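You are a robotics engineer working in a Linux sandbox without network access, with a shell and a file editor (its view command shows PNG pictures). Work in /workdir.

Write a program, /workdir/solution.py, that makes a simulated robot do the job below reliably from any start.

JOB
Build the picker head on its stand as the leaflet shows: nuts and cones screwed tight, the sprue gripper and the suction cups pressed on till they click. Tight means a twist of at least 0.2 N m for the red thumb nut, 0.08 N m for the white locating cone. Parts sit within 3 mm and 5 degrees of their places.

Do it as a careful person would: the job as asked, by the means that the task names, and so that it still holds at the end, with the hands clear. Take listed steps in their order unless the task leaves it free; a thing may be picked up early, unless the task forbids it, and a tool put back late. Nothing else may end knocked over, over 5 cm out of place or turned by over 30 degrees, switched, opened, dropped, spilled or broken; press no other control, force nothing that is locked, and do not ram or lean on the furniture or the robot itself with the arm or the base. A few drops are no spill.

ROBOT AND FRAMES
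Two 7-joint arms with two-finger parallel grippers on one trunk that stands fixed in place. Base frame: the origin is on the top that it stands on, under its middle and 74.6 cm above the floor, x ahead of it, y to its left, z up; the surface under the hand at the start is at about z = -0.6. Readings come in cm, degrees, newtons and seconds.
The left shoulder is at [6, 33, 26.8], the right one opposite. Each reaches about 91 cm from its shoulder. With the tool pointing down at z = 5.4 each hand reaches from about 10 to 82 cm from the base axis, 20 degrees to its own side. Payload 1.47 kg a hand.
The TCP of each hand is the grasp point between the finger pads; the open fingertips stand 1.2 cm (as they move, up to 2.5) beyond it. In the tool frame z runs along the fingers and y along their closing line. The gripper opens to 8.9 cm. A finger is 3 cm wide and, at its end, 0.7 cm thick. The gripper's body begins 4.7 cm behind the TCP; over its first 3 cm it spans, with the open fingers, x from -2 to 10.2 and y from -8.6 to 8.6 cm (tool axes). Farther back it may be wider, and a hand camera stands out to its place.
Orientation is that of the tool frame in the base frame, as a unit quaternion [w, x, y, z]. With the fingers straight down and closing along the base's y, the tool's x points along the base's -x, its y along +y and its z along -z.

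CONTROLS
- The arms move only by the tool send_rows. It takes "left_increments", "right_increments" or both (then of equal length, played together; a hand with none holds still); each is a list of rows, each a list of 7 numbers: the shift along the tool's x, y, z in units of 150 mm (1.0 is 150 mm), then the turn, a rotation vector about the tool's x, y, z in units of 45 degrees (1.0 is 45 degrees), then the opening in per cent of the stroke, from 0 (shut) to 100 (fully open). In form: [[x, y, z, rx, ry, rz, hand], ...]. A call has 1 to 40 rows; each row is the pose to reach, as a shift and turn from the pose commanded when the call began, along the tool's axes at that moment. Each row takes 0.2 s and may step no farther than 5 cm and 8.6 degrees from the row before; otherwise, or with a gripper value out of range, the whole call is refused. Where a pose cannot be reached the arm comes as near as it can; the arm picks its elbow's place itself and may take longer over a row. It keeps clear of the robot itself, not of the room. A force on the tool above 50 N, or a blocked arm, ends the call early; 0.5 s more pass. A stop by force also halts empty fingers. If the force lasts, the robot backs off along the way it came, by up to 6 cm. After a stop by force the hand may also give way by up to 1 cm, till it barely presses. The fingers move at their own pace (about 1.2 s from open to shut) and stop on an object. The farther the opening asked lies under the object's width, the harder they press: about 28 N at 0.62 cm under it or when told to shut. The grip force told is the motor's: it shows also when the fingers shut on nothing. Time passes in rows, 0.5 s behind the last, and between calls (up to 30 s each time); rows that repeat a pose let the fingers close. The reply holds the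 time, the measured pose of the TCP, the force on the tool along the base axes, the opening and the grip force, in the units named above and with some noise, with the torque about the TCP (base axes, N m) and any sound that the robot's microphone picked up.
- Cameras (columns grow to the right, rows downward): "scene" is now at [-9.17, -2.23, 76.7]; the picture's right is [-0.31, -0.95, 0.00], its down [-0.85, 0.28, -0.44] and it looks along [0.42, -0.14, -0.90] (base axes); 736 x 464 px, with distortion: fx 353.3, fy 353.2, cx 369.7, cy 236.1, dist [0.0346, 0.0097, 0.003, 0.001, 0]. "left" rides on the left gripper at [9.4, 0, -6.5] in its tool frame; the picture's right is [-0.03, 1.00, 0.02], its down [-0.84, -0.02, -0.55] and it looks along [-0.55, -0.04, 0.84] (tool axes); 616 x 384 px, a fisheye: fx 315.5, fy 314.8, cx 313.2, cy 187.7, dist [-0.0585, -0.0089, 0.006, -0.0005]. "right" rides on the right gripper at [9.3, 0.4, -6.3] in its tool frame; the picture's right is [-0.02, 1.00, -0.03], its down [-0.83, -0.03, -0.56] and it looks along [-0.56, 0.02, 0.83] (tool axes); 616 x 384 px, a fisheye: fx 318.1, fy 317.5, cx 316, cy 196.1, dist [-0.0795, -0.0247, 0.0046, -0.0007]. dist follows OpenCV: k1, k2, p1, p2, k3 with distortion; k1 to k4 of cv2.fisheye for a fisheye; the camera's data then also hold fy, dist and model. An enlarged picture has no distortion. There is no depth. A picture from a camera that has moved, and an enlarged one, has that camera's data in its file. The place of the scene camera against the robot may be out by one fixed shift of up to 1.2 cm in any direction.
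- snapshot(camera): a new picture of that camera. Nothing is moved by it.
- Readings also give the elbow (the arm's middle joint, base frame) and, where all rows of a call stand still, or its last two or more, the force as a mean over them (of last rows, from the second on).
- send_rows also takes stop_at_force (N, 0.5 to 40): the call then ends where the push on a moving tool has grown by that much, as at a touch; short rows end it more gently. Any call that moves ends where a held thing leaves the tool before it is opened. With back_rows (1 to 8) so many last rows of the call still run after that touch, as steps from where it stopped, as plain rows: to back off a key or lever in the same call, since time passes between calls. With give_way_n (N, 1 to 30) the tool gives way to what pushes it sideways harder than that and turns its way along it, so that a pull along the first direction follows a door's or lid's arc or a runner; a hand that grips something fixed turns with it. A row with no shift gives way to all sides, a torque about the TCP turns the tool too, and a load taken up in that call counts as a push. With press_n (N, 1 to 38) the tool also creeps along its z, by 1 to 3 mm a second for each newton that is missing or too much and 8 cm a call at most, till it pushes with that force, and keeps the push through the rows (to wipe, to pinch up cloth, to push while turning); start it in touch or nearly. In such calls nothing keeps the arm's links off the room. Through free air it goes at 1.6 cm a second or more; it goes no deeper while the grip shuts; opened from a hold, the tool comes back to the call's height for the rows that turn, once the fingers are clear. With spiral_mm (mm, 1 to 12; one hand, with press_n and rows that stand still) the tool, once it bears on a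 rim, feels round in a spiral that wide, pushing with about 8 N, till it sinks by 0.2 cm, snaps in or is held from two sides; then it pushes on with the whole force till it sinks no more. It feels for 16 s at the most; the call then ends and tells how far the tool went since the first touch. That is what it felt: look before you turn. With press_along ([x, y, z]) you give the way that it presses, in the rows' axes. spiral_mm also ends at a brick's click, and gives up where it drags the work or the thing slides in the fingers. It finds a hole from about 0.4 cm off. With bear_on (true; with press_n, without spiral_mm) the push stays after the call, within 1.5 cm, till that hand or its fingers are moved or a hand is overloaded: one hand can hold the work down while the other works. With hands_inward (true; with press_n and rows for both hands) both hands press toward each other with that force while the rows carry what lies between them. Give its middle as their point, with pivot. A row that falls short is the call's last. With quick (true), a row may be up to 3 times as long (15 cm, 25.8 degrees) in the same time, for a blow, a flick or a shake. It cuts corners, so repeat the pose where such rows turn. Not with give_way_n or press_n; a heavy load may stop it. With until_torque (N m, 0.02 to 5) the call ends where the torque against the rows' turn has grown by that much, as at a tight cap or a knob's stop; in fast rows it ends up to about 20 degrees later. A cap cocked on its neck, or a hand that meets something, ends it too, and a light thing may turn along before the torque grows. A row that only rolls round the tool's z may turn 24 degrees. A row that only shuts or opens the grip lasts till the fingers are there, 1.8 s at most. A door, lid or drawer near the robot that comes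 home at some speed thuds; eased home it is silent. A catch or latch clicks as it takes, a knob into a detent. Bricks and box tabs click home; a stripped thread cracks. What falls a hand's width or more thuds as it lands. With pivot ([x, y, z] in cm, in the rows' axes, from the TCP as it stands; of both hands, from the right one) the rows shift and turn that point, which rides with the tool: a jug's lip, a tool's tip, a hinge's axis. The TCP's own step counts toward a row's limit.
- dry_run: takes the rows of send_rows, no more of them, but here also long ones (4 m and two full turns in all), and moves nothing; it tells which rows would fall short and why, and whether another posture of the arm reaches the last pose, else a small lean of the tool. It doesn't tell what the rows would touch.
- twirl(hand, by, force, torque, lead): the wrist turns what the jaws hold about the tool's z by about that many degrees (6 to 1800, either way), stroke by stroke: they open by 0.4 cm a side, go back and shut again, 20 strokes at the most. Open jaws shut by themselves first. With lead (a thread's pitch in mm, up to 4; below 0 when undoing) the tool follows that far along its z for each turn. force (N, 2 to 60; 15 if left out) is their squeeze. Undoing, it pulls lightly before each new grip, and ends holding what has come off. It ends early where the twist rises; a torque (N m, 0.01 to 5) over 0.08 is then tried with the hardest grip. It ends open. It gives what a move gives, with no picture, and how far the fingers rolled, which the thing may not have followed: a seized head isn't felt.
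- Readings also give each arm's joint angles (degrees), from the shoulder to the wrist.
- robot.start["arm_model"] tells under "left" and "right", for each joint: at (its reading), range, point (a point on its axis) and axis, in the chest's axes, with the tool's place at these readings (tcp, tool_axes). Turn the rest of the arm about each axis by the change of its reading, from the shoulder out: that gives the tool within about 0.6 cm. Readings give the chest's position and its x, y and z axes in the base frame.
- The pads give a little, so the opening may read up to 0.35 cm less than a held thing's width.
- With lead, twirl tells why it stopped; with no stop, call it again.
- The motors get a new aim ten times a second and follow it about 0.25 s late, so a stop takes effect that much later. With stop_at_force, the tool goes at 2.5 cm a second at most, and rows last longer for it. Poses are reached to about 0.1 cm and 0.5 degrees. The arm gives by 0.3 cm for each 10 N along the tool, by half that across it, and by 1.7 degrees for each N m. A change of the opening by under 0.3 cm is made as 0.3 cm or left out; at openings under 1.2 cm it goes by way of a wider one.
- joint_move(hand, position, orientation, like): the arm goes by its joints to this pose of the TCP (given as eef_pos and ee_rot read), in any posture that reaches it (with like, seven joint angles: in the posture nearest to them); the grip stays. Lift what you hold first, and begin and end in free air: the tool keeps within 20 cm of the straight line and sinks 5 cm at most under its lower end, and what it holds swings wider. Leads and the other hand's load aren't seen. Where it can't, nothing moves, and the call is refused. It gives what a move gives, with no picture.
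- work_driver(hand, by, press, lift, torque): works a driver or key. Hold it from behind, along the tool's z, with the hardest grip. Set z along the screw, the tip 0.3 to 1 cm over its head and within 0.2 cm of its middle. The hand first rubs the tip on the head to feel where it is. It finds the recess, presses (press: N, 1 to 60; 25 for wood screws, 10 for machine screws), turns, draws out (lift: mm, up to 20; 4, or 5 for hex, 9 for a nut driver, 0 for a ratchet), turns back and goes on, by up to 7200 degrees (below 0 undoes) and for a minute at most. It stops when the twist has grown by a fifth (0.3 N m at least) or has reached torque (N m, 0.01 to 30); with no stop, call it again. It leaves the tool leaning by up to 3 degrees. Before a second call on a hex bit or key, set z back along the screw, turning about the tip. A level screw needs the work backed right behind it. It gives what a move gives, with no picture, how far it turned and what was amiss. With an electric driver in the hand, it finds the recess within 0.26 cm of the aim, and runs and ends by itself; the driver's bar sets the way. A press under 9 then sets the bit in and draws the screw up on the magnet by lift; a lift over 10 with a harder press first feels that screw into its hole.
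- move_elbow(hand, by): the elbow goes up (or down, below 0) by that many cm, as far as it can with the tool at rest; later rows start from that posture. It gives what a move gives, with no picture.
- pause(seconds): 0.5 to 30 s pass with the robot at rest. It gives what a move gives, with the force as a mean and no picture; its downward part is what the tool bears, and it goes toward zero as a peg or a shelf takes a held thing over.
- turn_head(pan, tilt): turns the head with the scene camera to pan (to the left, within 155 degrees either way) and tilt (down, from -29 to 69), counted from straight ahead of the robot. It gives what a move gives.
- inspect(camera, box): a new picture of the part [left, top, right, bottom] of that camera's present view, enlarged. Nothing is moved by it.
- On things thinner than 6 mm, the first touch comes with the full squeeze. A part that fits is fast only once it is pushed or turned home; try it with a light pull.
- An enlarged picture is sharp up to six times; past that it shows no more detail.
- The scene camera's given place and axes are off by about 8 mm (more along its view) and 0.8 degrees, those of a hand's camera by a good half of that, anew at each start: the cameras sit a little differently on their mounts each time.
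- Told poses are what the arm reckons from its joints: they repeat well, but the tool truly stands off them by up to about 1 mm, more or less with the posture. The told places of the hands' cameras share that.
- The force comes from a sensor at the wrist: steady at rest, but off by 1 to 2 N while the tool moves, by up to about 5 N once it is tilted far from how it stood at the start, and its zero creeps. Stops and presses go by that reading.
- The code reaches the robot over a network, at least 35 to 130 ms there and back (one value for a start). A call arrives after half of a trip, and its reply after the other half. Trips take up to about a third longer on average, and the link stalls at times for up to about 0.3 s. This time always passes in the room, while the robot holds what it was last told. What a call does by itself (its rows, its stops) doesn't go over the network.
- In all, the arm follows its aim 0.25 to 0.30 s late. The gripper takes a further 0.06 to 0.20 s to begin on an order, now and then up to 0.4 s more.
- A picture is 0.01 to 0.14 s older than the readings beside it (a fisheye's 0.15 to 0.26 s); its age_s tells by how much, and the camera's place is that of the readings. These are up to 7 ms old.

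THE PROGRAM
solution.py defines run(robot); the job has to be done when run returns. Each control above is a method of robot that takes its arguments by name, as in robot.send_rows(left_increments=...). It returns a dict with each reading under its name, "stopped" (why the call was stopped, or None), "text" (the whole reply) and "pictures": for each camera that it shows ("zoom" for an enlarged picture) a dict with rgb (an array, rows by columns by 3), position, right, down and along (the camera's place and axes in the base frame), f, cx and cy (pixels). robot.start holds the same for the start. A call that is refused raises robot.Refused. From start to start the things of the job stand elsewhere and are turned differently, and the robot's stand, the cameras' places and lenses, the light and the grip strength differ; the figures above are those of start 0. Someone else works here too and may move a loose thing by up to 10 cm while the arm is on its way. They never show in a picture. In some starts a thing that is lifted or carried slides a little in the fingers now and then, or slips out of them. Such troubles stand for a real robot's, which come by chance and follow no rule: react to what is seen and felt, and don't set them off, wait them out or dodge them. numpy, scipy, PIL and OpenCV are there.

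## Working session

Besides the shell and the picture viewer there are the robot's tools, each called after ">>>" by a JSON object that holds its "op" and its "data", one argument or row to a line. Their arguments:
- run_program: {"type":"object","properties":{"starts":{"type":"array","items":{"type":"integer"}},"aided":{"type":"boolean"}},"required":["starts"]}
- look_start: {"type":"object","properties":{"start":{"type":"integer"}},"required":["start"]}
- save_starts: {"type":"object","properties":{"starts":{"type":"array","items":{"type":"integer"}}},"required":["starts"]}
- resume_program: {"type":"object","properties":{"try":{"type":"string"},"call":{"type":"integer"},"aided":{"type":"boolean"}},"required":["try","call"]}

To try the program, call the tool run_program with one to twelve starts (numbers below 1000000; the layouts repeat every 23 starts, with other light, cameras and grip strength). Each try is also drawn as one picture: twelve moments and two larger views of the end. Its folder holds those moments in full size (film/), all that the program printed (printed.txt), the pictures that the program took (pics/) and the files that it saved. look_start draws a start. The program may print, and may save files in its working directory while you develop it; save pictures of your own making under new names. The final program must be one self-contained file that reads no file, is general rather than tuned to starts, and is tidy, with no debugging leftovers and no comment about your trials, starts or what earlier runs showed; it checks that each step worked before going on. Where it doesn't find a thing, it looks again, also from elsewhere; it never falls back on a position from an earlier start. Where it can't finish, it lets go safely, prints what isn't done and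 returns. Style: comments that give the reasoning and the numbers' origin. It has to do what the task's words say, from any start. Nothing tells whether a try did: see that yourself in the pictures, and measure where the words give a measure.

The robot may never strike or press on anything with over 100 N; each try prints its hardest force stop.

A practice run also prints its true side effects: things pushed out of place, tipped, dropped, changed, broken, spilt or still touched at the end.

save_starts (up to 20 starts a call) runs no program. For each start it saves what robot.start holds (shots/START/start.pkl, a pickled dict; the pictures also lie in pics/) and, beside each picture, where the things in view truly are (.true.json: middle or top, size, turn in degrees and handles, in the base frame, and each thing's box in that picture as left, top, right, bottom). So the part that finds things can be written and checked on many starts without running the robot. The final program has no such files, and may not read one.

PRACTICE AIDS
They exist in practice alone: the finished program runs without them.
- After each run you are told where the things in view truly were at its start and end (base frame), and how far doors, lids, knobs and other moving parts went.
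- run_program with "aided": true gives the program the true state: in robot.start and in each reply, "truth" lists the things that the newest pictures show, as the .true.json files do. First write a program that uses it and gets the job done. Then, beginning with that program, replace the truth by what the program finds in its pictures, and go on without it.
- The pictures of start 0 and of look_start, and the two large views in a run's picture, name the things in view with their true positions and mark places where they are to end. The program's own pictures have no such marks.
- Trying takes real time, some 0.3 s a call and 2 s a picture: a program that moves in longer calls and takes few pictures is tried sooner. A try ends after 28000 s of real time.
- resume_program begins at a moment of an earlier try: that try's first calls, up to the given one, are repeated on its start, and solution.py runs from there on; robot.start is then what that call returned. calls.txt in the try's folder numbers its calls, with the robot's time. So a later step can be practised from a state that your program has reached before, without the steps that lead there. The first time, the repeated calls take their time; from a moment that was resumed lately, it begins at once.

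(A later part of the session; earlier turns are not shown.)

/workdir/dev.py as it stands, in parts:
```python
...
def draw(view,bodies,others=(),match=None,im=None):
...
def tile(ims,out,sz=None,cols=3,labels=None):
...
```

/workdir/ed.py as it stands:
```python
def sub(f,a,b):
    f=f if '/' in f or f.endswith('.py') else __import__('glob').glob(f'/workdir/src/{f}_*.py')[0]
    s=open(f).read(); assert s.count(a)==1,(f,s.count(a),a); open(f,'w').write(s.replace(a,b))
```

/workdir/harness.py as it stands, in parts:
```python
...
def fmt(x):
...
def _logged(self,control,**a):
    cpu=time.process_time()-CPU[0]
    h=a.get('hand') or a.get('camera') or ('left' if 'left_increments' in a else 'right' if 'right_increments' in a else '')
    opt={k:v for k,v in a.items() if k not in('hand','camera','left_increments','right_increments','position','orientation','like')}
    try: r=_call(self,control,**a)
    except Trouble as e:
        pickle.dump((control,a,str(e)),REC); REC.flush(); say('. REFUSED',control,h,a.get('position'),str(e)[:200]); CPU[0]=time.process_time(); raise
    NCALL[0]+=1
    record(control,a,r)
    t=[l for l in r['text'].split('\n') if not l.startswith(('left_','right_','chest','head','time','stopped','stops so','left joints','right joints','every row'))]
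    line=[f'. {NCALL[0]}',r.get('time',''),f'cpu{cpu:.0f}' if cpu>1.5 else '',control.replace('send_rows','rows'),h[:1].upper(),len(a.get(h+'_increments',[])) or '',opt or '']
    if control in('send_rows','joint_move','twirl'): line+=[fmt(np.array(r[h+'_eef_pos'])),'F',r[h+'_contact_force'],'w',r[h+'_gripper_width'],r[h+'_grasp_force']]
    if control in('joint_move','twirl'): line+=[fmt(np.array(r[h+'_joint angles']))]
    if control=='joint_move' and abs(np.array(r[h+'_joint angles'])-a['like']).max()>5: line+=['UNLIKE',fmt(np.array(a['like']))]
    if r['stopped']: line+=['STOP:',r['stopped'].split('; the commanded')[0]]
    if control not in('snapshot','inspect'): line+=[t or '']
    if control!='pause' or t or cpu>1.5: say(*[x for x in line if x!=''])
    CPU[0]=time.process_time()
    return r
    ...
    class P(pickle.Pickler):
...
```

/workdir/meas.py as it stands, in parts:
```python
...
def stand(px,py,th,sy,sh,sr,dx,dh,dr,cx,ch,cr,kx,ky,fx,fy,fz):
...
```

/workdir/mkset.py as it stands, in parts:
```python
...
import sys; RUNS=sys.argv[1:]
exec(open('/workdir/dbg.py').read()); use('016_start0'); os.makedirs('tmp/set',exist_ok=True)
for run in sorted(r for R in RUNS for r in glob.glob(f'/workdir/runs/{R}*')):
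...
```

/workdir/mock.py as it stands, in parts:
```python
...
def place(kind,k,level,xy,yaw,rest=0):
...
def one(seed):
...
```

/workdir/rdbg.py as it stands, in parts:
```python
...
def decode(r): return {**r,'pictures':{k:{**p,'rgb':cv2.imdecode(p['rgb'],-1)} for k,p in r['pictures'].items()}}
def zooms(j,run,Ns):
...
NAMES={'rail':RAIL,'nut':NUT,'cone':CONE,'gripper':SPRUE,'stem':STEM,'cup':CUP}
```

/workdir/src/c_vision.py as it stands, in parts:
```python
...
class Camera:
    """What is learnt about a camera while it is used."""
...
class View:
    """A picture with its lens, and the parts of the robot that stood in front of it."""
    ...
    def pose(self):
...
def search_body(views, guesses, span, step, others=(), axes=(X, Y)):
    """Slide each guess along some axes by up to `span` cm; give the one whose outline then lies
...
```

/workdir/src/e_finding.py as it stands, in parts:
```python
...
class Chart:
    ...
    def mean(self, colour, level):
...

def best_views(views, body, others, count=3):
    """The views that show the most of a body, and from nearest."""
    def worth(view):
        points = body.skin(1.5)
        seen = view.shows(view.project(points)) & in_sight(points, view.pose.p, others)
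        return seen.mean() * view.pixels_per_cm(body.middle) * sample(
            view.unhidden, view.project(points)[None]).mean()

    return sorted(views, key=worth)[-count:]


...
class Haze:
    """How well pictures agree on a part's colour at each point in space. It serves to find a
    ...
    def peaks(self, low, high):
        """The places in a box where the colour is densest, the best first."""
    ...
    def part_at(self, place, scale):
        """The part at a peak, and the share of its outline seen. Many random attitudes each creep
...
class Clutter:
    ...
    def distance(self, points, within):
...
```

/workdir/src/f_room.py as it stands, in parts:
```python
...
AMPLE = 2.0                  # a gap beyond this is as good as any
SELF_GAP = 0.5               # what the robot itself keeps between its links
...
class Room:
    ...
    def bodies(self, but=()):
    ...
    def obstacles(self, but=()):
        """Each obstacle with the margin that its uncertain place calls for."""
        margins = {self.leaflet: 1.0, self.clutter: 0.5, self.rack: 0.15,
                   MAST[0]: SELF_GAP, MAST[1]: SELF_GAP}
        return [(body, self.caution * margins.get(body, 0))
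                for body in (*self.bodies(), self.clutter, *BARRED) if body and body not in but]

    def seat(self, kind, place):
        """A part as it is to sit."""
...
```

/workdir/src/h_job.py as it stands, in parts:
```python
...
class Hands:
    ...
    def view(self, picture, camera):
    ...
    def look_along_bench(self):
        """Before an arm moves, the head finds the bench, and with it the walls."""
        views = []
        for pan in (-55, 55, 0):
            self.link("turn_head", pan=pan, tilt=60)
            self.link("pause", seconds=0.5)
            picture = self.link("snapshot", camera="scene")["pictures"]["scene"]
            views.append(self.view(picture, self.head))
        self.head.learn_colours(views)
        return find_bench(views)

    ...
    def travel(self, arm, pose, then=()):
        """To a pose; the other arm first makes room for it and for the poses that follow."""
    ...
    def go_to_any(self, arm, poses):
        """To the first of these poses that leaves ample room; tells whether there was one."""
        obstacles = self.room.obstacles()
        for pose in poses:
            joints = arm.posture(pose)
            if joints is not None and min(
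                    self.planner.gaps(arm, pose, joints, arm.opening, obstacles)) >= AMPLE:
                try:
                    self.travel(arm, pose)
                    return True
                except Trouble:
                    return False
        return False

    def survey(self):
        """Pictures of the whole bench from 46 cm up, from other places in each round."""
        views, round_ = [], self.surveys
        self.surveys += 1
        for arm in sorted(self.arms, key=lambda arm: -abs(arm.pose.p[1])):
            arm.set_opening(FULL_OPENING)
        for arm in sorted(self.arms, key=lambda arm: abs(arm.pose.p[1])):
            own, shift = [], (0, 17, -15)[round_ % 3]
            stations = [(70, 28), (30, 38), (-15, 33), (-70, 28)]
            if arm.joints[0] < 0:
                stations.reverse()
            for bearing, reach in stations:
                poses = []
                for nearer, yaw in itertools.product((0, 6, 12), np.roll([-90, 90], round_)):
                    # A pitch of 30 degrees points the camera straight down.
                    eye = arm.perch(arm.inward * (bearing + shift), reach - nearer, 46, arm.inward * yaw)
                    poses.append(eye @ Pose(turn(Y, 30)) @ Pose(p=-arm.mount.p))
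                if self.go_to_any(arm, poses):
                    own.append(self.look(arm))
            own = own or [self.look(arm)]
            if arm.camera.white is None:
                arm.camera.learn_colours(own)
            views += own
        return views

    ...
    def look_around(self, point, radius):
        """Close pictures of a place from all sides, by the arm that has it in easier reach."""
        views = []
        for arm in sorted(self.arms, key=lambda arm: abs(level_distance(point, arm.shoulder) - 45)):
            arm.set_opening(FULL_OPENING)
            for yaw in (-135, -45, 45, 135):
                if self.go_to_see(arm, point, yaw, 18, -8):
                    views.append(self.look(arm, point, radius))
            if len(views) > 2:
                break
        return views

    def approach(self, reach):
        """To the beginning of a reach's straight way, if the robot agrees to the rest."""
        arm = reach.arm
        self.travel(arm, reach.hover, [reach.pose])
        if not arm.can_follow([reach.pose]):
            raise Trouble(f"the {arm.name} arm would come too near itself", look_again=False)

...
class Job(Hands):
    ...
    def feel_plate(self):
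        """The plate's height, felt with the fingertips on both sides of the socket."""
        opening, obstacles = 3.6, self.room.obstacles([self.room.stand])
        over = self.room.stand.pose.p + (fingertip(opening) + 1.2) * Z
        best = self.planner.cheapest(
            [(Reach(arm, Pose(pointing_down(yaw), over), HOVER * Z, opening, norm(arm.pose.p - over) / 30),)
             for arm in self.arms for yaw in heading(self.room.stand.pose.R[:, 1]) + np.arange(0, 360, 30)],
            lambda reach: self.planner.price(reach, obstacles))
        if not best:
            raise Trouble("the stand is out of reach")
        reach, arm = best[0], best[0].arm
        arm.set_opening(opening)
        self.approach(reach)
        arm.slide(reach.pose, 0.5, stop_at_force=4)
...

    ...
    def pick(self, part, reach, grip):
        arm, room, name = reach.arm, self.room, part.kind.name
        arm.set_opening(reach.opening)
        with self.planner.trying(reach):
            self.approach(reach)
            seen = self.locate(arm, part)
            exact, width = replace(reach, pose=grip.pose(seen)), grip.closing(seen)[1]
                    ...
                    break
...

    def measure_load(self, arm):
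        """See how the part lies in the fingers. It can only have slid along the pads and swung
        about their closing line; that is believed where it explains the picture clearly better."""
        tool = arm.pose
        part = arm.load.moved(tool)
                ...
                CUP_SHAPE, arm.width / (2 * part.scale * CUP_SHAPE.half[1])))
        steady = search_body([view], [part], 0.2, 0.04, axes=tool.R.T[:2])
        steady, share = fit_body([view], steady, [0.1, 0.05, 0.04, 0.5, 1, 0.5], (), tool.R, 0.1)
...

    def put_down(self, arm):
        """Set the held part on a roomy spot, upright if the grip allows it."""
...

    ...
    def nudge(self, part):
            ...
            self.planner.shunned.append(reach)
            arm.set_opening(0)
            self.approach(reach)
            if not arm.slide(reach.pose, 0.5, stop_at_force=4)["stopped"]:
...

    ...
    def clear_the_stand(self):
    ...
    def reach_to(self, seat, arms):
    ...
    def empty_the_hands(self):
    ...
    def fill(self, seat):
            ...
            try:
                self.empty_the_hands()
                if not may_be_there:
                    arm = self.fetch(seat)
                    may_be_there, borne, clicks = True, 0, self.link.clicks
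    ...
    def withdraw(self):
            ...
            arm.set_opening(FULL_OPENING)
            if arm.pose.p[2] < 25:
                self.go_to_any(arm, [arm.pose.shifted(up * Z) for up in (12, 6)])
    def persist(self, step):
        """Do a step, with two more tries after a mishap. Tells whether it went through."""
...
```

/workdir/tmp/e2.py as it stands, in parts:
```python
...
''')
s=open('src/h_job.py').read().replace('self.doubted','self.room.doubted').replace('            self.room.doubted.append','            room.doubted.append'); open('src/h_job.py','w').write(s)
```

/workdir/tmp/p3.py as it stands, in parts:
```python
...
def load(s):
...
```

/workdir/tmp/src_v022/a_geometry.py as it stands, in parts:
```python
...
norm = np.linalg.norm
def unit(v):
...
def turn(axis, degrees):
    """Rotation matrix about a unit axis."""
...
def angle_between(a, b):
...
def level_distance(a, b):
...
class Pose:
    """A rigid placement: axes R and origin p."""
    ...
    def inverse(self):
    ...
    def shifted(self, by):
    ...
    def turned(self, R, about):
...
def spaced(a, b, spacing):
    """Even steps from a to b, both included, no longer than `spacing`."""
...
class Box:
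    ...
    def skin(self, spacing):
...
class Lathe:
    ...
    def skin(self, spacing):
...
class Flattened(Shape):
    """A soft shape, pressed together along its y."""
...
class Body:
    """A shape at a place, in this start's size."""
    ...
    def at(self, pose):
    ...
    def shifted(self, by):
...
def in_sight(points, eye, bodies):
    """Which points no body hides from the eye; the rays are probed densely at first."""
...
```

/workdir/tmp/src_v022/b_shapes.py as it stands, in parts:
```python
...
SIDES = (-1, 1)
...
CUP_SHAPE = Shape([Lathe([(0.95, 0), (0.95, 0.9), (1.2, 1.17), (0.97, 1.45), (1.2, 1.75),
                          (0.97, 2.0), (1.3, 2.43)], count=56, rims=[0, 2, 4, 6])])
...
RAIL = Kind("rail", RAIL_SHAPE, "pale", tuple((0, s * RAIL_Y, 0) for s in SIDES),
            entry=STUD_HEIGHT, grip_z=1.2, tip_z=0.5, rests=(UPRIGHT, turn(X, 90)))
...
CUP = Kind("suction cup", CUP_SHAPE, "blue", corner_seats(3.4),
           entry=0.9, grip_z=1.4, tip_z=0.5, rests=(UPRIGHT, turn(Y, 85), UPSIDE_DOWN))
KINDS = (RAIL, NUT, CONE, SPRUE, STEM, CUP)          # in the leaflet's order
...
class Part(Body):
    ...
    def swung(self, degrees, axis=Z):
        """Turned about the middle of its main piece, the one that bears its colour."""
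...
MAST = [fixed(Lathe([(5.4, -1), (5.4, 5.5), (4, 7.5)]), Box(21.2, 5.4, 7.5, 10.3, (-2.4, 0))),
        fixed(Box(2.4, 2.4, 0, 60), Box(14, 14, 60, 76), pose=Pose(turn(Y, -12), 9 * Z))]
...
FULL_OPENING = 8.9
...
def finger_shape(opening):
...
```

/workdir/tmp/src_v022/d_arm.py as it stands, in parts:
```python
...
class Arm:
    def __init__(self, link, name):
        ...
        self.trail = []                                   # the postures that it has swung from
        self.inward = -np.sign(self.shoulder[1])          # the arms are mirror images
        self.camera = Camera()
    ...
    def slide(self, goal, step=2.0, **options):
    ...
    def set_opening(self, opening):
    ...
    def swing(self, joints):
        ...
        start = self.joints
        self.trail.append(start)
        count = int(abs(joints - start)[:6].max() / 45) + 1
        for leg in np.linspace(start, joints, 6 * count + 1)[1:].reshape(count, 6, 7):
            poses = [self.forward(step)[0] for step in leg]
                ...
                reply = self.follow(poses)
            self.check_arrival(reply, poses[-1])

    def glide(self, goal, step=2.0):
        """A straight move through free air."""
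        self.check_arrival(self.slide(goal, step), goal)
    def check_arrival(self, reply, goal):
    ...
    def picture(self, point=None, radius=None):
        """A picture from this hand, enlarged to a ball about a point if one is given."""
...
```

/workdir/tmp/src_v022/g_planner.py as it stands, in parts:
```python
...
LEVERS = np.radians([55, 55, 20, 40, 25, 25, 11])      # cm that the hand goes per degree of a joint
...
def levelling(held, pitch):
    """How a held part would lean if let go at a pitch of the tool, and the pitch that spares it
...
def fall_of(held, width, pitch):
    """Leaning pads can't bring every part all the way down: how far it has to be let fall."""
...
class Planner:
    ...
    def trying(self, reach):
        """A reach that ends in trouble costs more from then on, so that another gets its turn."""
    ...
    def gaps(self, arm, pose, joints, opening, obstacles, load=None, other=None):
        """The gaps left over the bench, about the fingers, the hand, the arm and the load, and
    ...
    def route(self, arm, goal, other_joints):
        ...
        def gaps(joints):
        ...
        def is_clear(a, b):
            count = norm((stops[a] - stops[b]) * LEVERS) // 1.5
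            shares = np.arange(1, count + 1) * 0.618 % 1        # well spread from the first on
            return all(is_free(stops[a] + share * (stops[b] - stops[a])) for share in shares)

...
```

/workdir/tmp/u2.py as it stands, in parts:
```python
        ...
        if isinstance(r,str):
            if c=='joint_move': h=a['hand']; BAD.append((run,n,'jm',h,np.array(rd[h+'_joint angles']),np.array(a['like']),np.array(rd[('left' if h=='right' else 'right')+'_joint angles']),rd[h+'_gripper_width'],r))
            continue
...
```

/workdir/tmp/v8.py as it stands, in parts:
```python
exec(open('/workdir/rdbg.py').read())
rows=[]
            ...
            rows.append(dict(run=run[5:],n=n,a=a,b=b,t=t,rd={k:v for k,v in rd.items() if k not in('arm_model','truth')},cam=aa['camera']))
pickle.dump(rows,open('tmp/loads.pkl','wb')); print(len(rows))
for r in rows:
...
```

```bash
cd /workdir; cat > tmp/e3.py <<'E'
from ed import sub
s=open('src/h_job.py').read()
a=s.index('        steady = search_body([view], [part], 0.2, 0.04'); b=s.index('    def put_down')
s=s[:a]+'''        arm.load = arm.load.at(tool.inverse() @ fit_held(view, part, tool.R).pose)

'''+s[b:]
open('src/h_job.py','w').write(s)
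sub('h','''        """See how the part lies in the fingers. It can only have slid along the pads and swung
        about their closing line; that is believed where it explains the picture clearly better."""
''','''        """See how the part lies in the fingers. They squeeze a cup oval."""
''')
sub('e','''def best_views(''','''def fit_held(view, part, tool_axes):
    """A held part's exact place. It can only have slid along the pads and swung about their
    closing line; each wider swing is believed only if it explains the picture clearly better."""
    seen = search_body([view], [part], 0.2, 0.04, axes=tool_axes.T[:2])
    seen, best = fit_body([view], seen, [0.1, 0.05, 0.04, 0.5, 1, 0.5], (), tool_axes, 0.1)
    part = seen if best > 0.6 else part
    for most, enough in ((4, 0.88), (24, 0.8), (100, 0.5)):
        if best > enough:
            break
        guesses = [part.at(part.pose.turned(turn(tool_axes[:, 1], swing), part.grip_point))
                   for swing in spaced(-most, most, 8 / part.radius)]
        slid = search_body([view], guesses, 0.9, 0.08, axes=tool_axes.T[::2])
        slid, share = fit_body([view], slid, [0.4, 0.1, 0.4, 0.5, 6, 0.5], (), tool_axes)
        if share > max(best + 0.12, 0.5 + most / 500):
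            seen = slid
        best = max(best, share)
    return seen


def best_views(''')
E
PYTHONPATH=. python3 tmp/e3.py; cat > tmp/v9.py <<'E'
exec(open('/workdir/rdbg.py').read())
rows=pickle.load(open('tmp/loads.pkl','rb')); _fb=fit_body; S=[]
def fit_body(*a,**k): r=_fb(*a,**k); S.append(f'{r[1]:.2f}/{r[0].lean:.0f}'); return r
def case(r):
    a=r['a']; kind=NAMES[a['kind'].split()[-1]]; rd=r['rd']; h=r['cam']; w,x,y,z=rd[h+'_ee_rot']; tool=Pose(Rotation.from_quat([x,y,z,w]).as_matrix(),rd[h+'_eef_pos']); wd=rd[h+'_gripper_width']
    part=Part(Flattened(CUP_SHAPE,wd/(2*a['k']*1.3)) if kind is CUP else kind.shape,Pose(a['R'],a['p']),a['k'],kind)
    cam=Camera(Pose(*a['cam'][:2]),a['cam'][2],[*a['cam'][3],-1.05][:3]); return View(decode(rd)['pictures']['zoom'],cam,[Body(finger_shape(wd),tool)]),part,tool
if ARGS:
  for r in [r for r in rows if r['a']['share']<.61 and r['t'] and not r['run'].startswith('016_start0')][int(ARGS[0])::2]:
    v,part,tool=case(r); S.clear(); s=fit_held(v,part,tool.R); t=r['t']; e=norm(t['centre']-s.middle)
    if len(S)>3 or e>.33 or abs(t.get('tilt',0)-s.lean)>3 or abs(s.lean-part.lean)>4: print(r['run'].replace('start',''),r['n'],part.kind.name[-5:],*S,'->',round(s.lean),t.get('tilt'),round(e,2))
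E
time (python3 tmp/v9.py 0 > tmp/o0 & python3 tmp/v9.py 1 > tmp/o1; wait); sort tmp/o0 tmp/o1
```

```text
016_4 309  cone 0.28/0 0.38/6 0.69/20 -> 20 22 0.27
017_7 892  stem 0.56/1 0.94/6 -> 6 7 0.13
017_7 985  stem 0.60/0 0.74/6 0.70/6 -> 6 4 0.27
021_31 147 n cup 0.55/0 0.65/1 0.66/1 -> 0 2 0.36
021_32 785 ipper 0.15/0 0.41/5 0.55/20 -> 20 0 2.68
021_32 790 ipper 0.36/0 0.38/2 0.49/12 0.45/11 -> 0 19 2.85
021_33 1046 n cup 0.67/0 0.75/1 0.76/1 -> 0 1 0.36
022_29 1357 n cup 0.56/0 0.73/0 0.71/1 -> 0 4 0.2
022_3 709  stem 0.53/1 0.62/7 0.96/15 -> 15 16 0.32
022_3 824  stem 0.41/0 0.96/5 -> 5 5 0.27
real	0m13.021s
user	0m23.786s
sys	0m0.954s
```

```bash
cd /workdir; cat > tmp/e4.py <<'E'
from ed import sub
sub('g','''            yield lean, pitch, fall
''','''            yield lean, pitch, fall
    yield 180, 0, fall_of(held, width, 0)        # failing those, it is left to tip over by itself
''')
sub('h','''            self.measure_load(arm)
            planned = np.degrees(np.arcsin(reach.pose.R[2, 0]))
            change = levelling(arm.load, planned)[1] - planned
''','''            planned, before = np.degrees(np.arcsin(reach.pose.R[2, 0])), arm.load
            self.measure_load(arm)
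            change = levelling(arm.load, planned)[1] - levelling(before, planned)[1]
''')
E
PYTHONPATH=. python3 tmp/e4.py
cat >> rdbg.py <<'E'
_st=st
def st(run,name):
    j=_st(run,name)
    for a in j.arms: a.camera.bench=[*a.camera.bench,-1.05][:3]
    j.room.doubted=getattr(j.room,'doubted',[]); return j
E
python3 lg.py 022_start34 96 165 all | grep "inspect [LR]" | cut -c1-30 | tr '\n' ' '; python3 lg.py 022_start34 177 240 all | grep "inspect [LR]" | cut -c1-30 | tr '\n' ' '
```

```text
. 106 inspect R {box: [183 34   . 141 inspect L {box: [153 0   . 145 inspect L {box: [153 0   . 149 inspect L {box: [189 0   . 153 inspect L {box: [174 0    . 165 inspect R {box: [187 7  . 213 inspect L {box: [152 0   . 217 inspect L {box: [153 0   . 220 inspect L {box: [189 0   . 224 inspect L {box: [173 0  
```

```bash
cd /workdir; cat > tmp/w1.py <<'E'
exec(open('/workdir/rdbg.py').read())
j=st('022_start34','t177'); room=j.room; V=zooms(j,'022_start34',[141,145,149,153]); print([t for t in V[0].truth if 'rail' in t['name']])
point,radius=room.stand.pose.p,13; low,high=([*(point[:2]+s*radius),room.level+6+6*s] for s in SIDES); H=Haze(V,RAIL,room.bodies()); P=H.peaks(low,high); print(P); B=[]
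for p in P[:4]: b,s=H.part_at(p,room.scale); print(fmt(b),s); B.append(b)
tile([draw(v,B[:1]) for v in V]+[np.dstack([255*i]*3).astype(np.uint8) for i in H.images],'tmp/u5.png',350,4)
E
python3 tmp/w1.py
```

```text
[{'name': 'aluminium rail', 'centre': [29.0, -21.1, 4.9], 'size': [17.1, 2.1, 1.9], 'yaw': 91.0, 'tilt': 40, 'foot_top_z': [3.5, 6.4]}, {'name': 'aluminium rail', 'centre': [14.0, 9.6, 0.2], 'size': [17.1, 2.1, 1.9], 'yaw': -89.0, 'tilt': 0, 'foot_top_z': [-0.8, 1.2]}]
[array([ 21.44, -12.92,  -0.83]), array([ 21.44, -19.92,   1.67]), array([ 31.44, -11.92,  -0.83]), array([ 14.44, -20.92,  10.67]), array([ 14.44, -26.92,   2.67]), array([17.44, -5.42,  7.67]), array([ 32.44, -17.42,   6.17]), array([ 14.44, -30.92,   6.17]), array([ 31.94, -19.92,   1.17]), array([14.44, -9.42, -0.83]), array([ 14.44, -15.42,   3.67]), array([ 14.44, -14.42,  -0.33]), array([ 24.94, -11.42,   7.17]), array([ 27.44, -21.42,   7.67]), array([ 27.44, -16.42,   7.67])]
rail@[22.70 -15.37 -0.58]/99 0.28802588996763756
rail@[23.41 -19.06 -1.90]/102 0.47282608695652173
rail@[30.26 -13.45 -4.30]/79 0.4482758620689655
rail@[13.67 -21.76 9.21]/123 0.5099502487562189
```

View /workdir/tmp/u5.png

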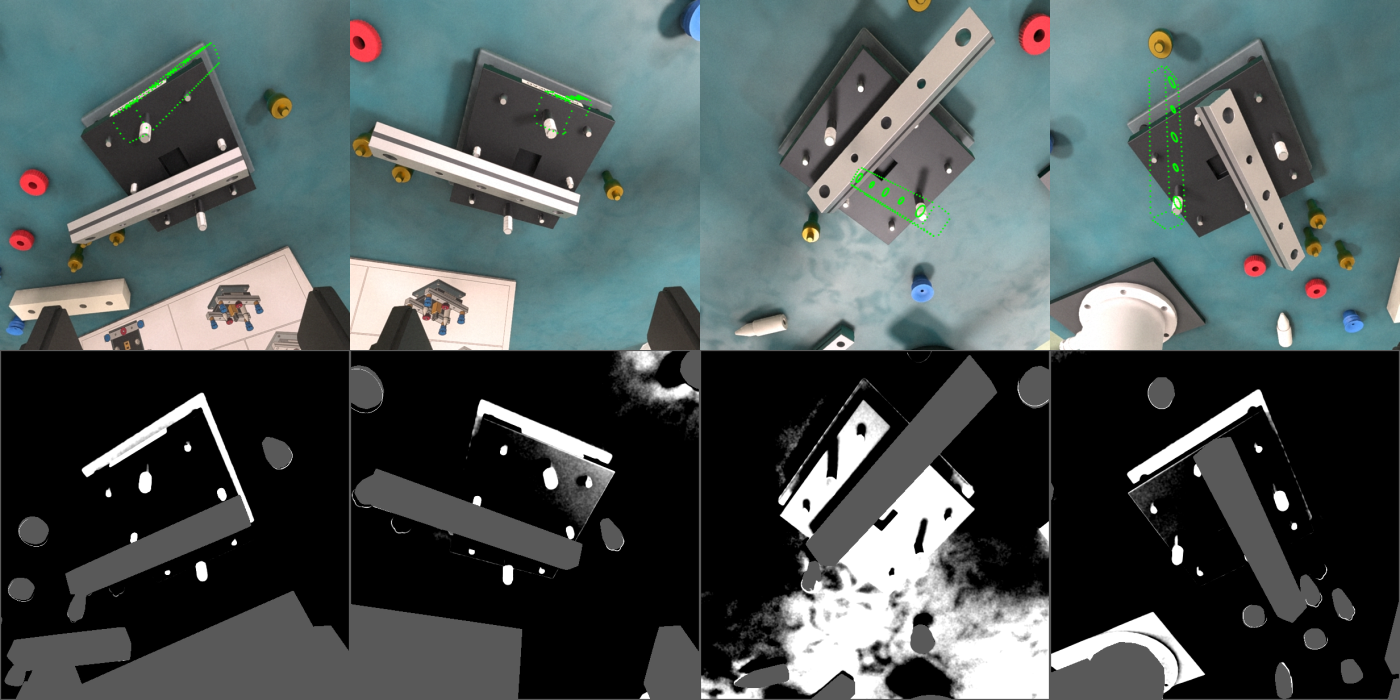

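```bash
cd /workdir; ls runs/018*/c*.gz; cat > tmp/w2.py <<'E'
exec(open('/workdir/rdbg.py').read())
for f in sorted(glob.glob('runs/018*/c*.gz'))[int(ARGS[0])::2]:
    j=st(f.split('/')[1],f.split('/')[2][:-3]); room=j.room; wide,V,T=j.case
    if len(V)<2: continue
    room.loose=[p for p in room.loose if level_distance(p.middle,room.stand.middle)>15]
    point,radius=room.stand.pose.p,13; low,high=([*(point[:2]+s*radius),room.level+6+6*s] for s in SIDES); out=[]
    for kind in KINDS:
        for place in Haze(V,kind,room.bodies()).peaks(low,high)[:3]:
            if all(o.distance(place)>.3 for o in room.loose):
                H=Haze(V,kind,room.bodies()); b,s=H.part_at(place,room.scale); h=H(b.point(b.shape.solids[0].skin(.5))[None]).mean()
                d=min([norm(t['centre']-b.middle) for t in T if NAMES.get(t['name'].split()[-1]) is kind]+[9])
                if s>.4 or d<1.5: out.append(f"{'T' if d<1.5 else 'F'}:{kind.name.split()[-1]} {s:.2f} {h:.2f}")
                if s>.5 and d<1.5: room.loose.append(b)
    print(f[9:-3],' | '.join(out),flush=True)
E
time (python3 tmp/w2.py 0 > tmp/o0 & python3 tmp/w2.py 1 > tmp/o1; wait); sort tmp/o0 tmp/o1
```

```text
runs/018_start0/c0.gz
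runs/018_start0/c1.gz
runs/018_start1/c0.gz
runs/018_start1/c1.gz
runs/018_start10/c0.gz
runs/018_start10/c1.gz
runs/018_start3/c0.gz
runs/018_start3/c1.gz
runs/018_start5/c0.gz
runs/018_start5/c1.gz
runs/018_start7/c0.gz
runs/018_start7/c1.gz
start0/c0 F:rail 0.49 0.52 | F:rail 0.76 0.46 | T:nut 0.87 0.63 | F:cone 0.51 0.49 | F:cone 0.45 0.49 | F:gripper 0.45 0.49 | T:stem 0.67 0.89 | T:cup 0.75 0.74 | T:cup 0.70 0.73
start0/c1 F:rail 0.48 0.52 | F:rail 0.74 0.49 | T:nut 0.81 0.58 | T:cone 0.88 0.76 | F:cone 0.47 0.51 | F:cone 0.45 0.49 | F:gripper 0.50 0.83 | T:cup 0.80 0.90 | T:cup 0.72 0.74 | T:cup 0.68 0.73
start1/c0 F:rail 0.53 0.59 | F:nut 0.52 0.82 | F:cone 0.77 0.69 | F:cone 0.55 0.52 | F:cone 0.92 0.54 | F:gripper 0.50 0.79 | F:gripper 0.41 0.42 | F:stem 0.77 0.84 | F:cup 0.43 0.70
start1/c1 F:rail 0.46 0.55 | F:nut 0.48 0.63 | F:cone 0.78 0.74 | F:cone 0.46 0.54 | F:gripper 0.47 0.60 | F:gripper 0.42 0.38 | F:stem 0.71 0.85
start10/c0 F:rail 0.48 0.55 | T:nut 0.77 0.98 | T:cone 0.86 0.92 | F:cone 0.86 0.80 | F:cone 0.66 0.61 | T:cup 0.73 0.83 | T:cup 0.66 0.75 | T:cup 0.71 0.67
start10/c1 F:rail 0.64 0.51 | T:nut 0.75 0.99 | T:cone 0.84 0.92 | F:cone 0.86 0.75 | F:cone 1.00 0.56 | T:gripper 0.86 0.85 | F:stem 0.55 0.38 | T:cup 0.74 0.86 | T:cup 0.70 0.75 | T:cup 0.65 0.67
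start3/c0 F:rail 0.41 0.50 | F:rail 0.49 0.50 | F:rail 0.42 0.57 | T:nut 0.96 0.90 | T:cone 0.84 0.91 | F:cone 0.51 0.54 | F:cone 0.96 0.34 | F:gripper 0.63 0.55 | T:stem 0.67 0.85 | T:stem 0.94 0.64 | T:cup 0.81 0.82 | T:cup 0.85 0.78
start3/c1 F:rail 0.42 0.55 | T:nut 0.46 0.92 | F:cone 0.45 0.69 | T:cone 0.86 0.89 | T:gripper 0.86 0.92 | T:stem 0.66 0.84 | T:stem 0.94 0.63 | T:cup 0.81 0.82 | T:cup 0.89 0.77
start5/c0 T:rail 0.87 0.72 | F:rail 0.40 0.50 | T:nut 0.94 0.98 | F:cone 0.43 0.61 | F:gripper 0.41 0.40 | F:gripper 0.51 0.40 | T:stem 0.65 0.76 | T:stem 0.78 0.58 | T:cup 0.78 0.79 | T:cup 0.79 0.97
start5/c1 T:rail 0.87 0.73 | T:nut 0.93 0.98 | F:cone 0.43 0.63 | F:cone 0.77 0.43 | F:gripper 0.58 0.42 | T:stem 0.65 0.75 | T:stem 0.57 0.56 | T:cup 0.88 0.90 | T:cup 0.77 0.96
start7/c0 F:rail 0.44 0.63 | T:nut 0.71 0.64 | T:stem 0.78 0.82 | T:stem 0.58 0.65 | T:cup 0.81 0.87
start7/c1 T:rail 0.36 0.37 | T:nut 0.67 1.00 | T:nut 0.56 0.63 | F:cone 0.87 0.39 | T:gripper 0.74 0.84 | F:gripper 0.49 0.50 | T:stem 0.62 0.71 | T:stem 0.76 0.82 | T:cup 0.76 0.95 | F:cup 0.41 0.34
real	6m10.408s
user	11m25.976s
sys	0m0.454s
```

```bash
cd /workdir; sed -i 's/out.append(f"{.T. if d<1.5 else .F.}:{kind.name.split()\[-1\]} {s:.2f} {h:.2f}")/out.append(f"{chr(70+14*(d<1.5))}:{kind.name.split()[-1]} {s:.2f} {h:.2f} {np.mean([in_sight(b.skin(.5),v.pose.p,H.known)\&v.shows(v.project(b.skin(.5))) for v in V]):.2f} b{b.bottom-room.level:.1f}")/; s/if s>.4 or d<1.5/if s>.45 and h>.5 or d<1.5/; s/for kind in KINDS:/for kind in KINDS[:5]:/' tmp/w2.py; sed -i "s#glob.glob('runs/018\*/c\*.gz'))#glob.glob('runs/018*/c1.gz'))#" tmp/w2.py; time (python3 tmp/w2.py 0 > tmp/o0 & python3 tmp/w2.py 1 > tmp/o1; wait); sort tmp/o0 tmp/o1
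```

```text
start0/c1 F:rail 0.48 0.52 0.28 b-4.8 | T:nut 0.81 0.58 0.70 b0.0 | T:cone 0.88 0.76 0.70 b0.0 | F:cone 0.47 0.51 0.41 b0.2 | F:gripper 0.50 0.83 0.52 b0.9
start1/c1 F:rail 0.46 0.55 0.37 b-3.5 | F:nut 0.48 0.63 0.89 b-0.9 | F:cone 0.78 0.74 0.95 b4.6 | F:cone 0.46 0.54 0.47 b1.0 | F:gripper 0.47 0.60 0.87 b-2.2 | F:stem 0.71 0.85 0.98 b4.5
start10/c1 F:rail 0.64 0.51 0.03 b-11.6 | T:nut 0.75 0.99 0.71 b3.5 | T:cone 0.84 0.92 0.96 b-0.0 | F:cone 0.86 0.75 0.11 b-1.0 | F:cone 1.00 0.56 0.03 b-4.5 | T:gripper 0.86 0.85 0.71 b-0.2
start3/c1 T:nut 0.46 0.92 0.94 b-0.3 | F:cone 0.45 0.69 0.63 b3.3 | T:cone 0.86 0.89 0.92 b-0.1 | T:gripper 0.86 0.92 0.94 b3.3 | T:stem 0.66 0.84 0.93 b4.1 | T:stem 0.94 0.63 0.72 b-0.1
start5/c1 T:rail 0.87 0.73 0.92 b0.0 | T:nut 0.93 0.98 1.00 b-0.1 | T:stem 0.65 0.75 0.74 b-0.2 | T:stem 0.57 0.56 0.35 b-0.3
start7/c1 T:rail 0.36 0.37 0.45 b-4.1 | T:nut 0.67 1.00 1.00 b4.5 | T:nut 0.56 0.63 0.50 b-0.1 | T:gripper 0.74 0.84 0.99 b4.4 | T:stem 0.62 0.71 0.93 b4.4 | T:stem 0.76 0.82 0.99 b0.1
real	3m4.372s
user	4m58.062s
sys	0m0.325s
```

```bash
cd /workdir; cat > tmp/e5.py <<'E'
from ed import sub
sub('e','''            found = [part, part.swung(180, part.pose.R[:, 0])]
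        return part, share
''','''            found = [part, part.swung(180, part.pose.R[:, 0])]
        # A fit that hides behind something has few edges left to be wrong about.
        skin = part.point(shape.solids[0].skin(0.5))
        in_view = np.mean([in_sight(skin, view.pose.p, self.known) for view in self.views])
        return part if share > 0.5 and in_view > 0.3 and self(skin[None]).mean() > 0.55 else None
''')
sub('e','''        """The part at a peak, and the share of its outline seen. Many random attitudes each creep
        to where they fill the colour best; the edges then choose among them."""''','''        """The part at a peak, or None. Many random attitudes each creep to where they fill the
        colour best; the edges then choose among them."""''')
sub('h','''                    part, share = Haze(views, kind, room.bodies()).part_at(place, room.scale)
                    if share > 0.5:
''','''                    part = Haze(views, kind, room.bodies()).part_at(place, room.scale)
                    if part and part.bottom > room.level - 1:
''')
sub('h','''        if not room.built:
            self.clear_the_stand()
        self.reach_to(seat, self.arms)
        for _ in range(5):
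            wanted = (list(filter(room.lies_on_the_work, room.loose))
                      or [part for part in room.loose if part.kind is seat.kind])
''','''        for _ in range(5):
            wanted = list(filter(room.lies_on_the_work, room.loose))
            if not wanted:
                if not room.built:
                    self.clear_the_stand()
                self.reach_to(seat, self.arms)
                wanted = [part for part in room.loose if part.kind is seat.kind]
''')
E
PYTHONPATH=. python3 tmp/e5.py; python3 lg.py 022_start25 660 732 | grep -v "fit_resting\|< direct\|find_leaflet\|rows [LR] 1 " | cut -c1-150 | head -40;  python3 lg.py 022_start25 1688 1720 all | grep -v "fit_resting\|< direct\|find_leaflet\|snapshot\|go_to_any" | cut -c1-230 | head -70
```

```text
< survey  = 6views
MAP (gripper@[16.12 26.34 0.41]/90 stem@[11.54 11.99 1.84]/0 stem@[29.88 -3.16 1.84]/0 stem@[-7.89 7.51 1.84]/0 stem@[23.14 -29.64 1.84]/0 cup@[21.24 
> make_ready (gripper@[16.12 26.34 0.41]/90)
> move_aside gripper@[16.12 26.34 0.41]/90
 < moving gripper@[16.12 26.34 0.41]/90 = None
< move_aside  = False
! make_ready TROUBLE no part that is needed can be taken
> recover no part that is needed can be taken
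> update_map 
> survey 
< survey  = 2views
MAP (gripper@[16.12 26.42 0.41]/90 stem@[-7.89 7.57 1.84]/0 stem@[11.57 12.12 1.84]/0 stem@[23.04 -29.43 1.84]/0 stem@[29.81 -3.10 1.84]/0 cup@[21.22 
> seek_near [25.98 14.56 4.01] 13
> survey 
< survey  = 2views
MAP (gripper@[16.12 26.41 0.41]/90 stem@[-7.91 7.55 1.84]/0 stem@[11.58 12.09 1.84]/0 stem@[23.05 -29.41 1.84]/0 stem@[29.79 -3.07 1.84]/0 cup@[21.21 
> seek_near [25.98 14.56 4.01] 13
> survey 
< survey  = 2views
MAP (gripper@[16.12 26.40 0.41]/90 stem@[-7.93 7.51 1.84]/0 stem@[23.09 -29.38 1.84]/0 stem@[11.57 12.07 1.84]/0 stem@[29.81 -3.03 1.84]/0 cup@[13.31 
> seek_near [25.98 14.56 4.01] 13
> make_ready (gripper@[16.12 26.40 0.41]/90)
> move_aside gripper@[16.12 26.40 0.41]/90
 < moving gripper@[16.12 26.40 0.41]/90 = None
< move_aside  = False
! make_ready TROUBLE no part that is needed can be taken
> recover no part that is needed can be taken
> update_map 
> survey 
< survey  = 2views
MAP (gripper@[16.11 26.43 0.41]/90 stem@[-7.89 7.57 1.84]/0 stem@[11.58 12.10 1.84]/0 stem@[23.03 -29.42 1.84]/0 stem@[29.81 -3.09 1.84]/0 cup@[21.21 
> seek_near [25.98 14.56 4.01] 13
> survey 
< survey  = 2views
MAP (gripper@[16.12 26.42 0.41]/90 stem@[-7.91 7.55 1.84]/0 stem@[11.58 12.09 1.84]/0 stem@[23.04 -29.41 1.84]/0 stem@[29.80 -3.05 1.84]/0 cup@[21.21 
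> seek_near [25.98 14.56 4.01] 13
> survey 
< survey  = 2views
MAP (gripper@[16.12 26.40 0.41]/90 stem@[-7.94 7.51 1.84]/0 stem@[23.07 -29.39 1.84]/0 stem@[11.57 12.07 1.84]/0 stem@[29.80 -3.00 1.84]/0 cup@[13.31 
> seek_near [25.98 14.56 4.01] 13
 . 1688 3837.9 cpu11 rows R 1 [40.67 -12.96 40.03] F [-0.6 0.0 -0.9] w 8.89 0.1
 > approach R[13.04 26.15 1.95]y-65p40o8.8c13.8
  < route R = ([78 21 0 125 89 22 -118])
  < route L = ([-120 -14 -0 103 -0 91 0])
  . 1689 3840.4 joint_move L [25.25 57.64 26.56] F [0.2 -0.4 0.3] w 8.84 0.0 [-54 -35 -1 143 4 69 82]
  . 1690 3842.0 joint_move L [8.37 68.84 33.78] F [0.2 -0.5 0.1] w 8.84 0.2 [-85 -25 -2 123 1 80 42]
  . 1691 3844.5 joint_move L [-13.92 67.66 39.98] F [0.3 -0.2 0.0] w 8.84 0.1 [-115 -14 -4 103 -1 91 1]
  . 1692 3846.7 joint_move R [27.84 17.14 27.28] F [-0.9 -1.6 -0.9] w 8.89 0.2 [45 4 10 114 44 56 -58] UNLIKE [54 4 0 114 44 56 -59]
  . 1693 3848.7 joint_move R [14.89 22.07 7.28] F [-0.8 -2.3 -1.2] w 8.89 0.0 [76 21 3 125 89 21 -119]
  . 1694 dry_run R 3 ["right hand would fall short: row 3 (row 3: the arm would meet the robots body; short by 0.4 cm and 0.0 degrees; no clear posture reaches the last pose from here; it does with the tool turned by [-5.0 10.0 10
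 ! approach TROUBLE the right arm would come too near itself
> recover the right arm would come too near itself
> make_ready (gripper@[12.84 26.58 0.73]/90)
> move_aside gripper@[12.84 26.58 0.73]/90
 < moving gripper@[12.84 26.58 0.73]/90 = (R[13.04 26.15 1.95]y-65p40o8.8c18.8 G(-65,40,0.36))
 > pick gripper@[12.84 26.58 0.73]/90 R[13.04 26.15 1.95]y-65p40o8.8c18.8 G(-65,40,0.36)
 . 1695 3855.4 cpu6 rows R 1 [14.90 22.06 7.30] F [-0.7 -1.9 -1.0] w 8.89 0.0
 > approach R[13.04 26.15 1.95]y-65p40o8.8c18.8
  < route R = ()
  . 1696 dry_run R 3 ["right hand would fall short: row 3 (row 3: the arm would meet the robots body; short by 0.4 cm and 0.0 degrees; no clear posture reaches the last pose from here; it does with the tool turned by [-5.0 10.0 10
 ! approach TROUBLE the right arm would come too near itself
> recover the right arm would come too near itself
> make_ready (gripper@[12.84 26.58 0.73]/90)
> move_aside gripper@[12.84 26.58 0.73]/90
 < moving gripper@[12.84 26.58 0.73]/90 = None
< move_aside  = False
> nudge gripper@[12.84 26.58 0.73]/90
 < nudging gripper@[12.84 26.58 0.73]/90 = (R[8.50 22.13 3.16]y-103p24o0.0c5.8 [1.72 1.02 0.00])
 . 1697 3887.6 cpu91 rows R 1 [14.90 22.06 7.29] F [-0.7 -1.8 -1.0] w 0.0 17.9
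 > approach R[8.50 22.13 3.16]y-103p24o0.0c5.8
 < route R = ([89 14 0 133 23 8 -8])
 < route L = ([-165 -14 -0 103 -0 91 0])
 . 1698 3889.5 joint_move L [-25.64 57.31 39.95] F [0.4 0.1 -0.1] w 8.84 0.3 [-135 -14 -6 103 -1 91 2] UNLIKE [-140 -14 -2 103 -0 91 0]
 . 1699 3891.6 joint_move L [-32.62 43.46 39.97] F [0.3 -0.1 0.1] w 8.84 0.1 [-159 -14 -5 103 -1 91 1] UNLIKE [-165 -14 -0 103 -0 91 0]
 . 1700 3893.5 joint_move R [12.68 20.84 7.89] F [-0.3 -1.6 -0.9] w 0.0 17.6 [83 18 1 129 56 14 -64]
 . 1701 3895.5 joint_move R [8.53 21.69 10.13] F [0.3 -1.4 -1.3] w 0.0 17.5 [90 14 -1 132 23 8 -8]
 . 1702 dry_run R 3
 . 1703 3899.1 rows R 14 {s4} [8.50 22.08 3.12] F [-0.3 -1.9 -0.9] w 0.0 17.8
 . 1704 3901.1 rows R 7 {s6} [10.28 23.21 3.27] F [-0.5 -1.3 -1.1] w 0.0 17.5
 . 1705 3901.9 rows R 1 [10.00 23.05 3.23] F [-0.4 -1.5 -1.3] w 0.0 18.1
 . 1706 3903.2 rows R 3 [9.97 22.82 5.30] F [-0.6 -1.2 -1.1] w 0.0 17.6
 . 1707 3904.6 rows R 3 [10.05 22.56 10.23] F [-0.3 -1.8 -1.3] w 0.0 17.2
< nudge  = True
! make_ready TROUBLE no part that is needed can be taken
> recover no part that is needed can be taken
> update_map 
> survey 
 . 1708 3906.3 rows L 1 [-32.63 43.33 39.96] F [0.1 0.0 0.1] w 8.84 0.0
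 . 1709 3908.4 rows R 1 [10.03 22.56 10.16] F [-0.2 -1.5 -1.2] w 8.89 0.1
< survey  = 2views
MAP (gripper@[13.25 27.17 0.73]/90 stem@[11.68 11.84 1.84]/0 cup@[32.24 39.77 0.64]/0 cup@[21.17 4.99 0.64]/0 cup@[34.37 39.81 0.64]/180) rack None level -0.65 unsure (gripper@[12.44 12.16 3.06]/0 gripper@[15.51 10.13 0.41]/90 gri
> seek_near [25.98 14.56 4.01] 13
 . 1714 3935.4 cpu24 rows R 1 [10.03 22.56 10.15] F [-0.2 -1.7 -1.1] w 8.89 0.1
 . 1715 3936.3 rows L 1 [-32.62 43.34 39.96] F [0.3 -0.1 0.1] w 8.84 0.1
 < route L = ([49 -54 0 161 -5 66 -147])
 < route R = ([86 9 0 129 15 16 -3] [30 -14 0 103 -0 91 -0])
 . REFUSED joint_move right [10.03115224130909 22.55902114365034 15.14914926292437] the robot refused: it found no way there; nothing moved
 . 1716 3938.8 rows R 6 [9.97 22.68 13.69] F [-0.7 -1.4 -1.1] w 8.89 0.1 [right hand out of reach approached as far as the arm can: row 5 (row 5: the arm would meet the other arm; short by 0.7 cm and 0.0 degrees)]
 < route L = ([33 -50 0 159 7 66 123])
 < route R = ([85 6 0 128 12 22 0] [30 -14 0 103 -0 91 -0])
 . REFUSED joint_move right [9.970877537069722 22.679227562918435 18.689263135624675] the robot refused: it found no way there; nothing moved
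 . 1717 3940.7 rows R 6 [9.96 22.67 13.66] F [-0.3 -1.5 -1.0] w 8.89 0.0 [right hand out of reach approached as far as the arm can: row 1 (row 1: the arm would meet the other arm; short by 0.9 cm and 0.0 degrees)]
> seek_near [-8.51 8.17 1.84] 8.79
 . 1718 3941.5 rows R 1 [9.96 22.67 13.67] F [-0.6 -1.4 -1.0] w 8.89 0.1
 . 1719 3942.5 rows L 1 [-32.62 43.34 39.96] F [0.5 -0.1 0.1] w 8.84 0.0
 < route L = ([124 -47 0 123 0 104 -90] [129 -45 0 160 -7 60 -123])
 < route R = ([86 6 0 128 12 22 0] [30 -14 0 103 -0 91 -0])
 . REFUSED joint_move right [9.960877357486943 22.669226828498132 18.669263101509777] the robot refused: it found no way there; nothing moved
 . 1720 3947.0 rows R 6 [9.96 22.67 13.67] F [-0.5 -1.3 -1.0] w 8.89 0.0 [right hand out of reach approached as far as the arm can: row 1 (row 1: the arm would meet the other arm; short by 0.9 cm and 0.0 degrees)]
 < route L = ([124 -47 0 123 0 104 -90] [127 -25 0 146 -5 66 -36])
```

```bash
cd /workdir; cat > tmp/e6.py <<'E'
from ed import sub
sub('h','''        """To the first of these poses that leaves ample room; tells whether there was one."""''',
'''        """To the first of these poses that leaves ample room, where the fingers open wide to be
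        out of the picture. Tells whether there was one."""''')
sub('h','''                    self.planner.gaps(arm, pose, joints, arm.opening, obstacles)) >= AMPLE:
                try:
                    self.travel(arm, pose)
                    return True
                except Trouble:
                    return False
''','''                    self.planner.gaps(arm, pose, joints, FULL_OPENING, obstacles)) >= AMPLE:
                try:
                    self.travel(arm, pose)
                except Trouble:
                    return False
                if arm.opening < FULL_OPENING:
                    arm.set_opening(FULL_OPENING)
                return True
''')
sub('h','''        for arm in sorted(self.arms, key=lambda arm: -abs(arm.pose.p[1])):
            arm.set_opening(FULL_OPENING)
''','')
sub('h','''            arm.set_opening(FULL_OPENING)
            for yaw in (-135''','''            for yaw in (-135''')
sub('h','''        """To the beginning of a reach's straight way, if the robot agrees to the rest."""
        arm = reach.arm
        self.travel(arm, reach.hover, [reach.pose])
''','''        """To the beginning of a reach's straight way, if the robot agrees to the rest. The hand
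        travels with the narrower of its two openings, which has room at both ends."""
        arm = reach.arm
        if reach.opening < arm.opening and not arm.load:
            arm.set_opening(reach.opening)
        self.travel(arm, reach.hover, [reach.pose])
        if reach.opening > arm.opening and not arm.load:
            arm.set_opening(reach.opening)
''')
sub('h','''        arm.set_opening(opening)
        self.approach(reach)''','''        self.approach(reach)''')
sub('h','''        arm.set_opening(reach.opening)
        with self.planner.trying(reach):
            self.approach(reach)
            seen''','''        with self.planner.trying(reach):
            self.approach(reach)
            seen''')
sub('h','''            arm.set_opening(0)
            self.approach(reach)''','''            self.approach(reach)''')
sub('h','''            arm.set_opening(FULL_OPENING)
            if arm.pose.p[2] < 25:''','''            if arm.pose.p[2] < 25:''')
sub('h','''        self.empty_the_hands()
        for arm in self.arms:
            if arm.pose.p[2] < 25:''','''        self.persist(self.empty_the_hands)
        for arm in self.arms:
            if arm.load:         # there is no way to a good spot: straight down, till it bears
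                above = arm.pose
                arm.slide(above.shifted(-above.p[2] * Z), 0.5, stop_at_force=3)
                arm.load = None
                arm.set_opening(arm.width + 1.4)
                arm.slide(above)
            if arm.pose.p[2] < 25:''')
sub('f','''        margins = {self.leaflet: 1.0, self.clutter: 0.5, self.rack: 0.15,
                   MAST[0]: SELF_GAP, MAST[1]: SELF_GAP}
        return [(body, self.caution * margins.get(body, 0))
''','''        margins = {self.leaflet: 0.5 + 0.5 * self.caution, self.clutter: 0.5,
                   self.rack: 0.15 * self.caution, **dict.fromkeys(MAST, SELF_GAP * self.caution)}
        return [(body, margins.get(body, 0))
''')
sub('d','''        self.inward =''','''        self.balks = []                                   # the swings that have just fallen short
        self.inward =''')
sub('d','''        self.trail.append(start)
''','''        self.trail.append(start)
        self.balks.append(joints - start)
''')
sub('d','''            self.check_arrival(reply, poses[-1])

    def glide''','''            self.check_arrival(reply, poses[-1])
        self.balks = []

    def glide''')
sub('g','''            count = norm((stops[a] - stops[b]) * LEVERS) // 1.5
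            shares = np.arange(1, count + 1) * 0.618 % 1        # well spread from the first on
''','''            leg = (stops[b] - stops[a]) * LEVERS
            if a == 0 and any(angle_between(leg, balk * LEVERS) < 30 for balk in arm.balks[1:][-4:]):
                return False
            shares = np.arange(1, norm(leg) // 1.5 + 1) * 0.618 % 1     # well spread from the first on
''')
E
PYTHONPATH=. python3 tmp/e6.py; grep -n "def angle_between" -A3 src/a_geometry.py; grep -n "def unit" -A3 src/a_geometry.py; (python3 mock.py 0 2 100 & python3 mock.py 4 11 103; wait)
```

```text
35:def angle_between(a, b):
36-    return np.degrees(np.arctan2(norm(np.cross(a, b)), np.dot(a, b)))
37-
38-
21:def unit(v):
22-    return v / np.maximum(norm(v, axis=-1, keepdims=True), 1e-12)
23-
24-
4 built 15 149s 683 7 0 
0 built 15 150s 686 8 0 
11 built 15 98s 564 4 0 
103 built 15 109s 575 4 0 
2 built 15 326s 704 10 0 
Still running in the background as job /tmp/bash_jobs.1000/72a79909abfb (pid 9437).
```

```bash
cd /workdir; cat > tmp/e7.py <<'E'
from ed import sub
sub('g','''            if a == 0 and any(angle_between(leg, balk * LEVERS) < 30 for balk in arm.balks[1:][-4:]):
                return False
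''','''            if a == 0 and sum(unit(leg) @ unit(balk * LEVERS) > 0.85 for balk in arm.balks[-12:]) > 1:
                return False     # the robot's own guard has twice stopped a start in that direction
''')
E
PYTHONPATH=. python3 tmp/e7.py; sleep 20; cat /tmp/bash_jobs.1000/72a79909abfb/stdout | tail -2; grep -c . tmp/mock/100/log.txt; grep "TROUBLE\|FILL" tmp/mock/100/log.txt | cut -c1-120 | tail; grep -o "cpu[0-9]*" tmp/mock/2/log.txt | sort -k1.4n | tail -5
```

```text
103 built 15 109s 575 4 0 
2 built 15 326s 704 10 0 
905
=== FILL 2 nut@[28.22 -7.49 6.27]/0 call 72
=== FILL 3 nut@[19.46 -9.03 6.27]/0 call 112
=== FILL 4 cone@[24.54 -12.28 6.73]/0 call 171
=== FILL 5 cone@[23.14 -4.24 6.73]/0 call 260
=== FILL 6 gripper@[23.84 -8.26 6.09]/0 call 369
=== FILL 7 stem@[29.40 -14.25 5.48]/0 call 456
=== FILL 8 stem@[20.64 -15.78 5.48]/0 call 476
=== FILL 9 stem@[27.04 -0.74 5.48]/0 call 496
=== FILL 10 stem@[18.28 -2.27 5.48]/0 call 522
=== FILL 11 cup@[29.40 -14.25 7.95]/0 call 547
cpu16
cpu17
cpu19
cpu23
cpu85
```

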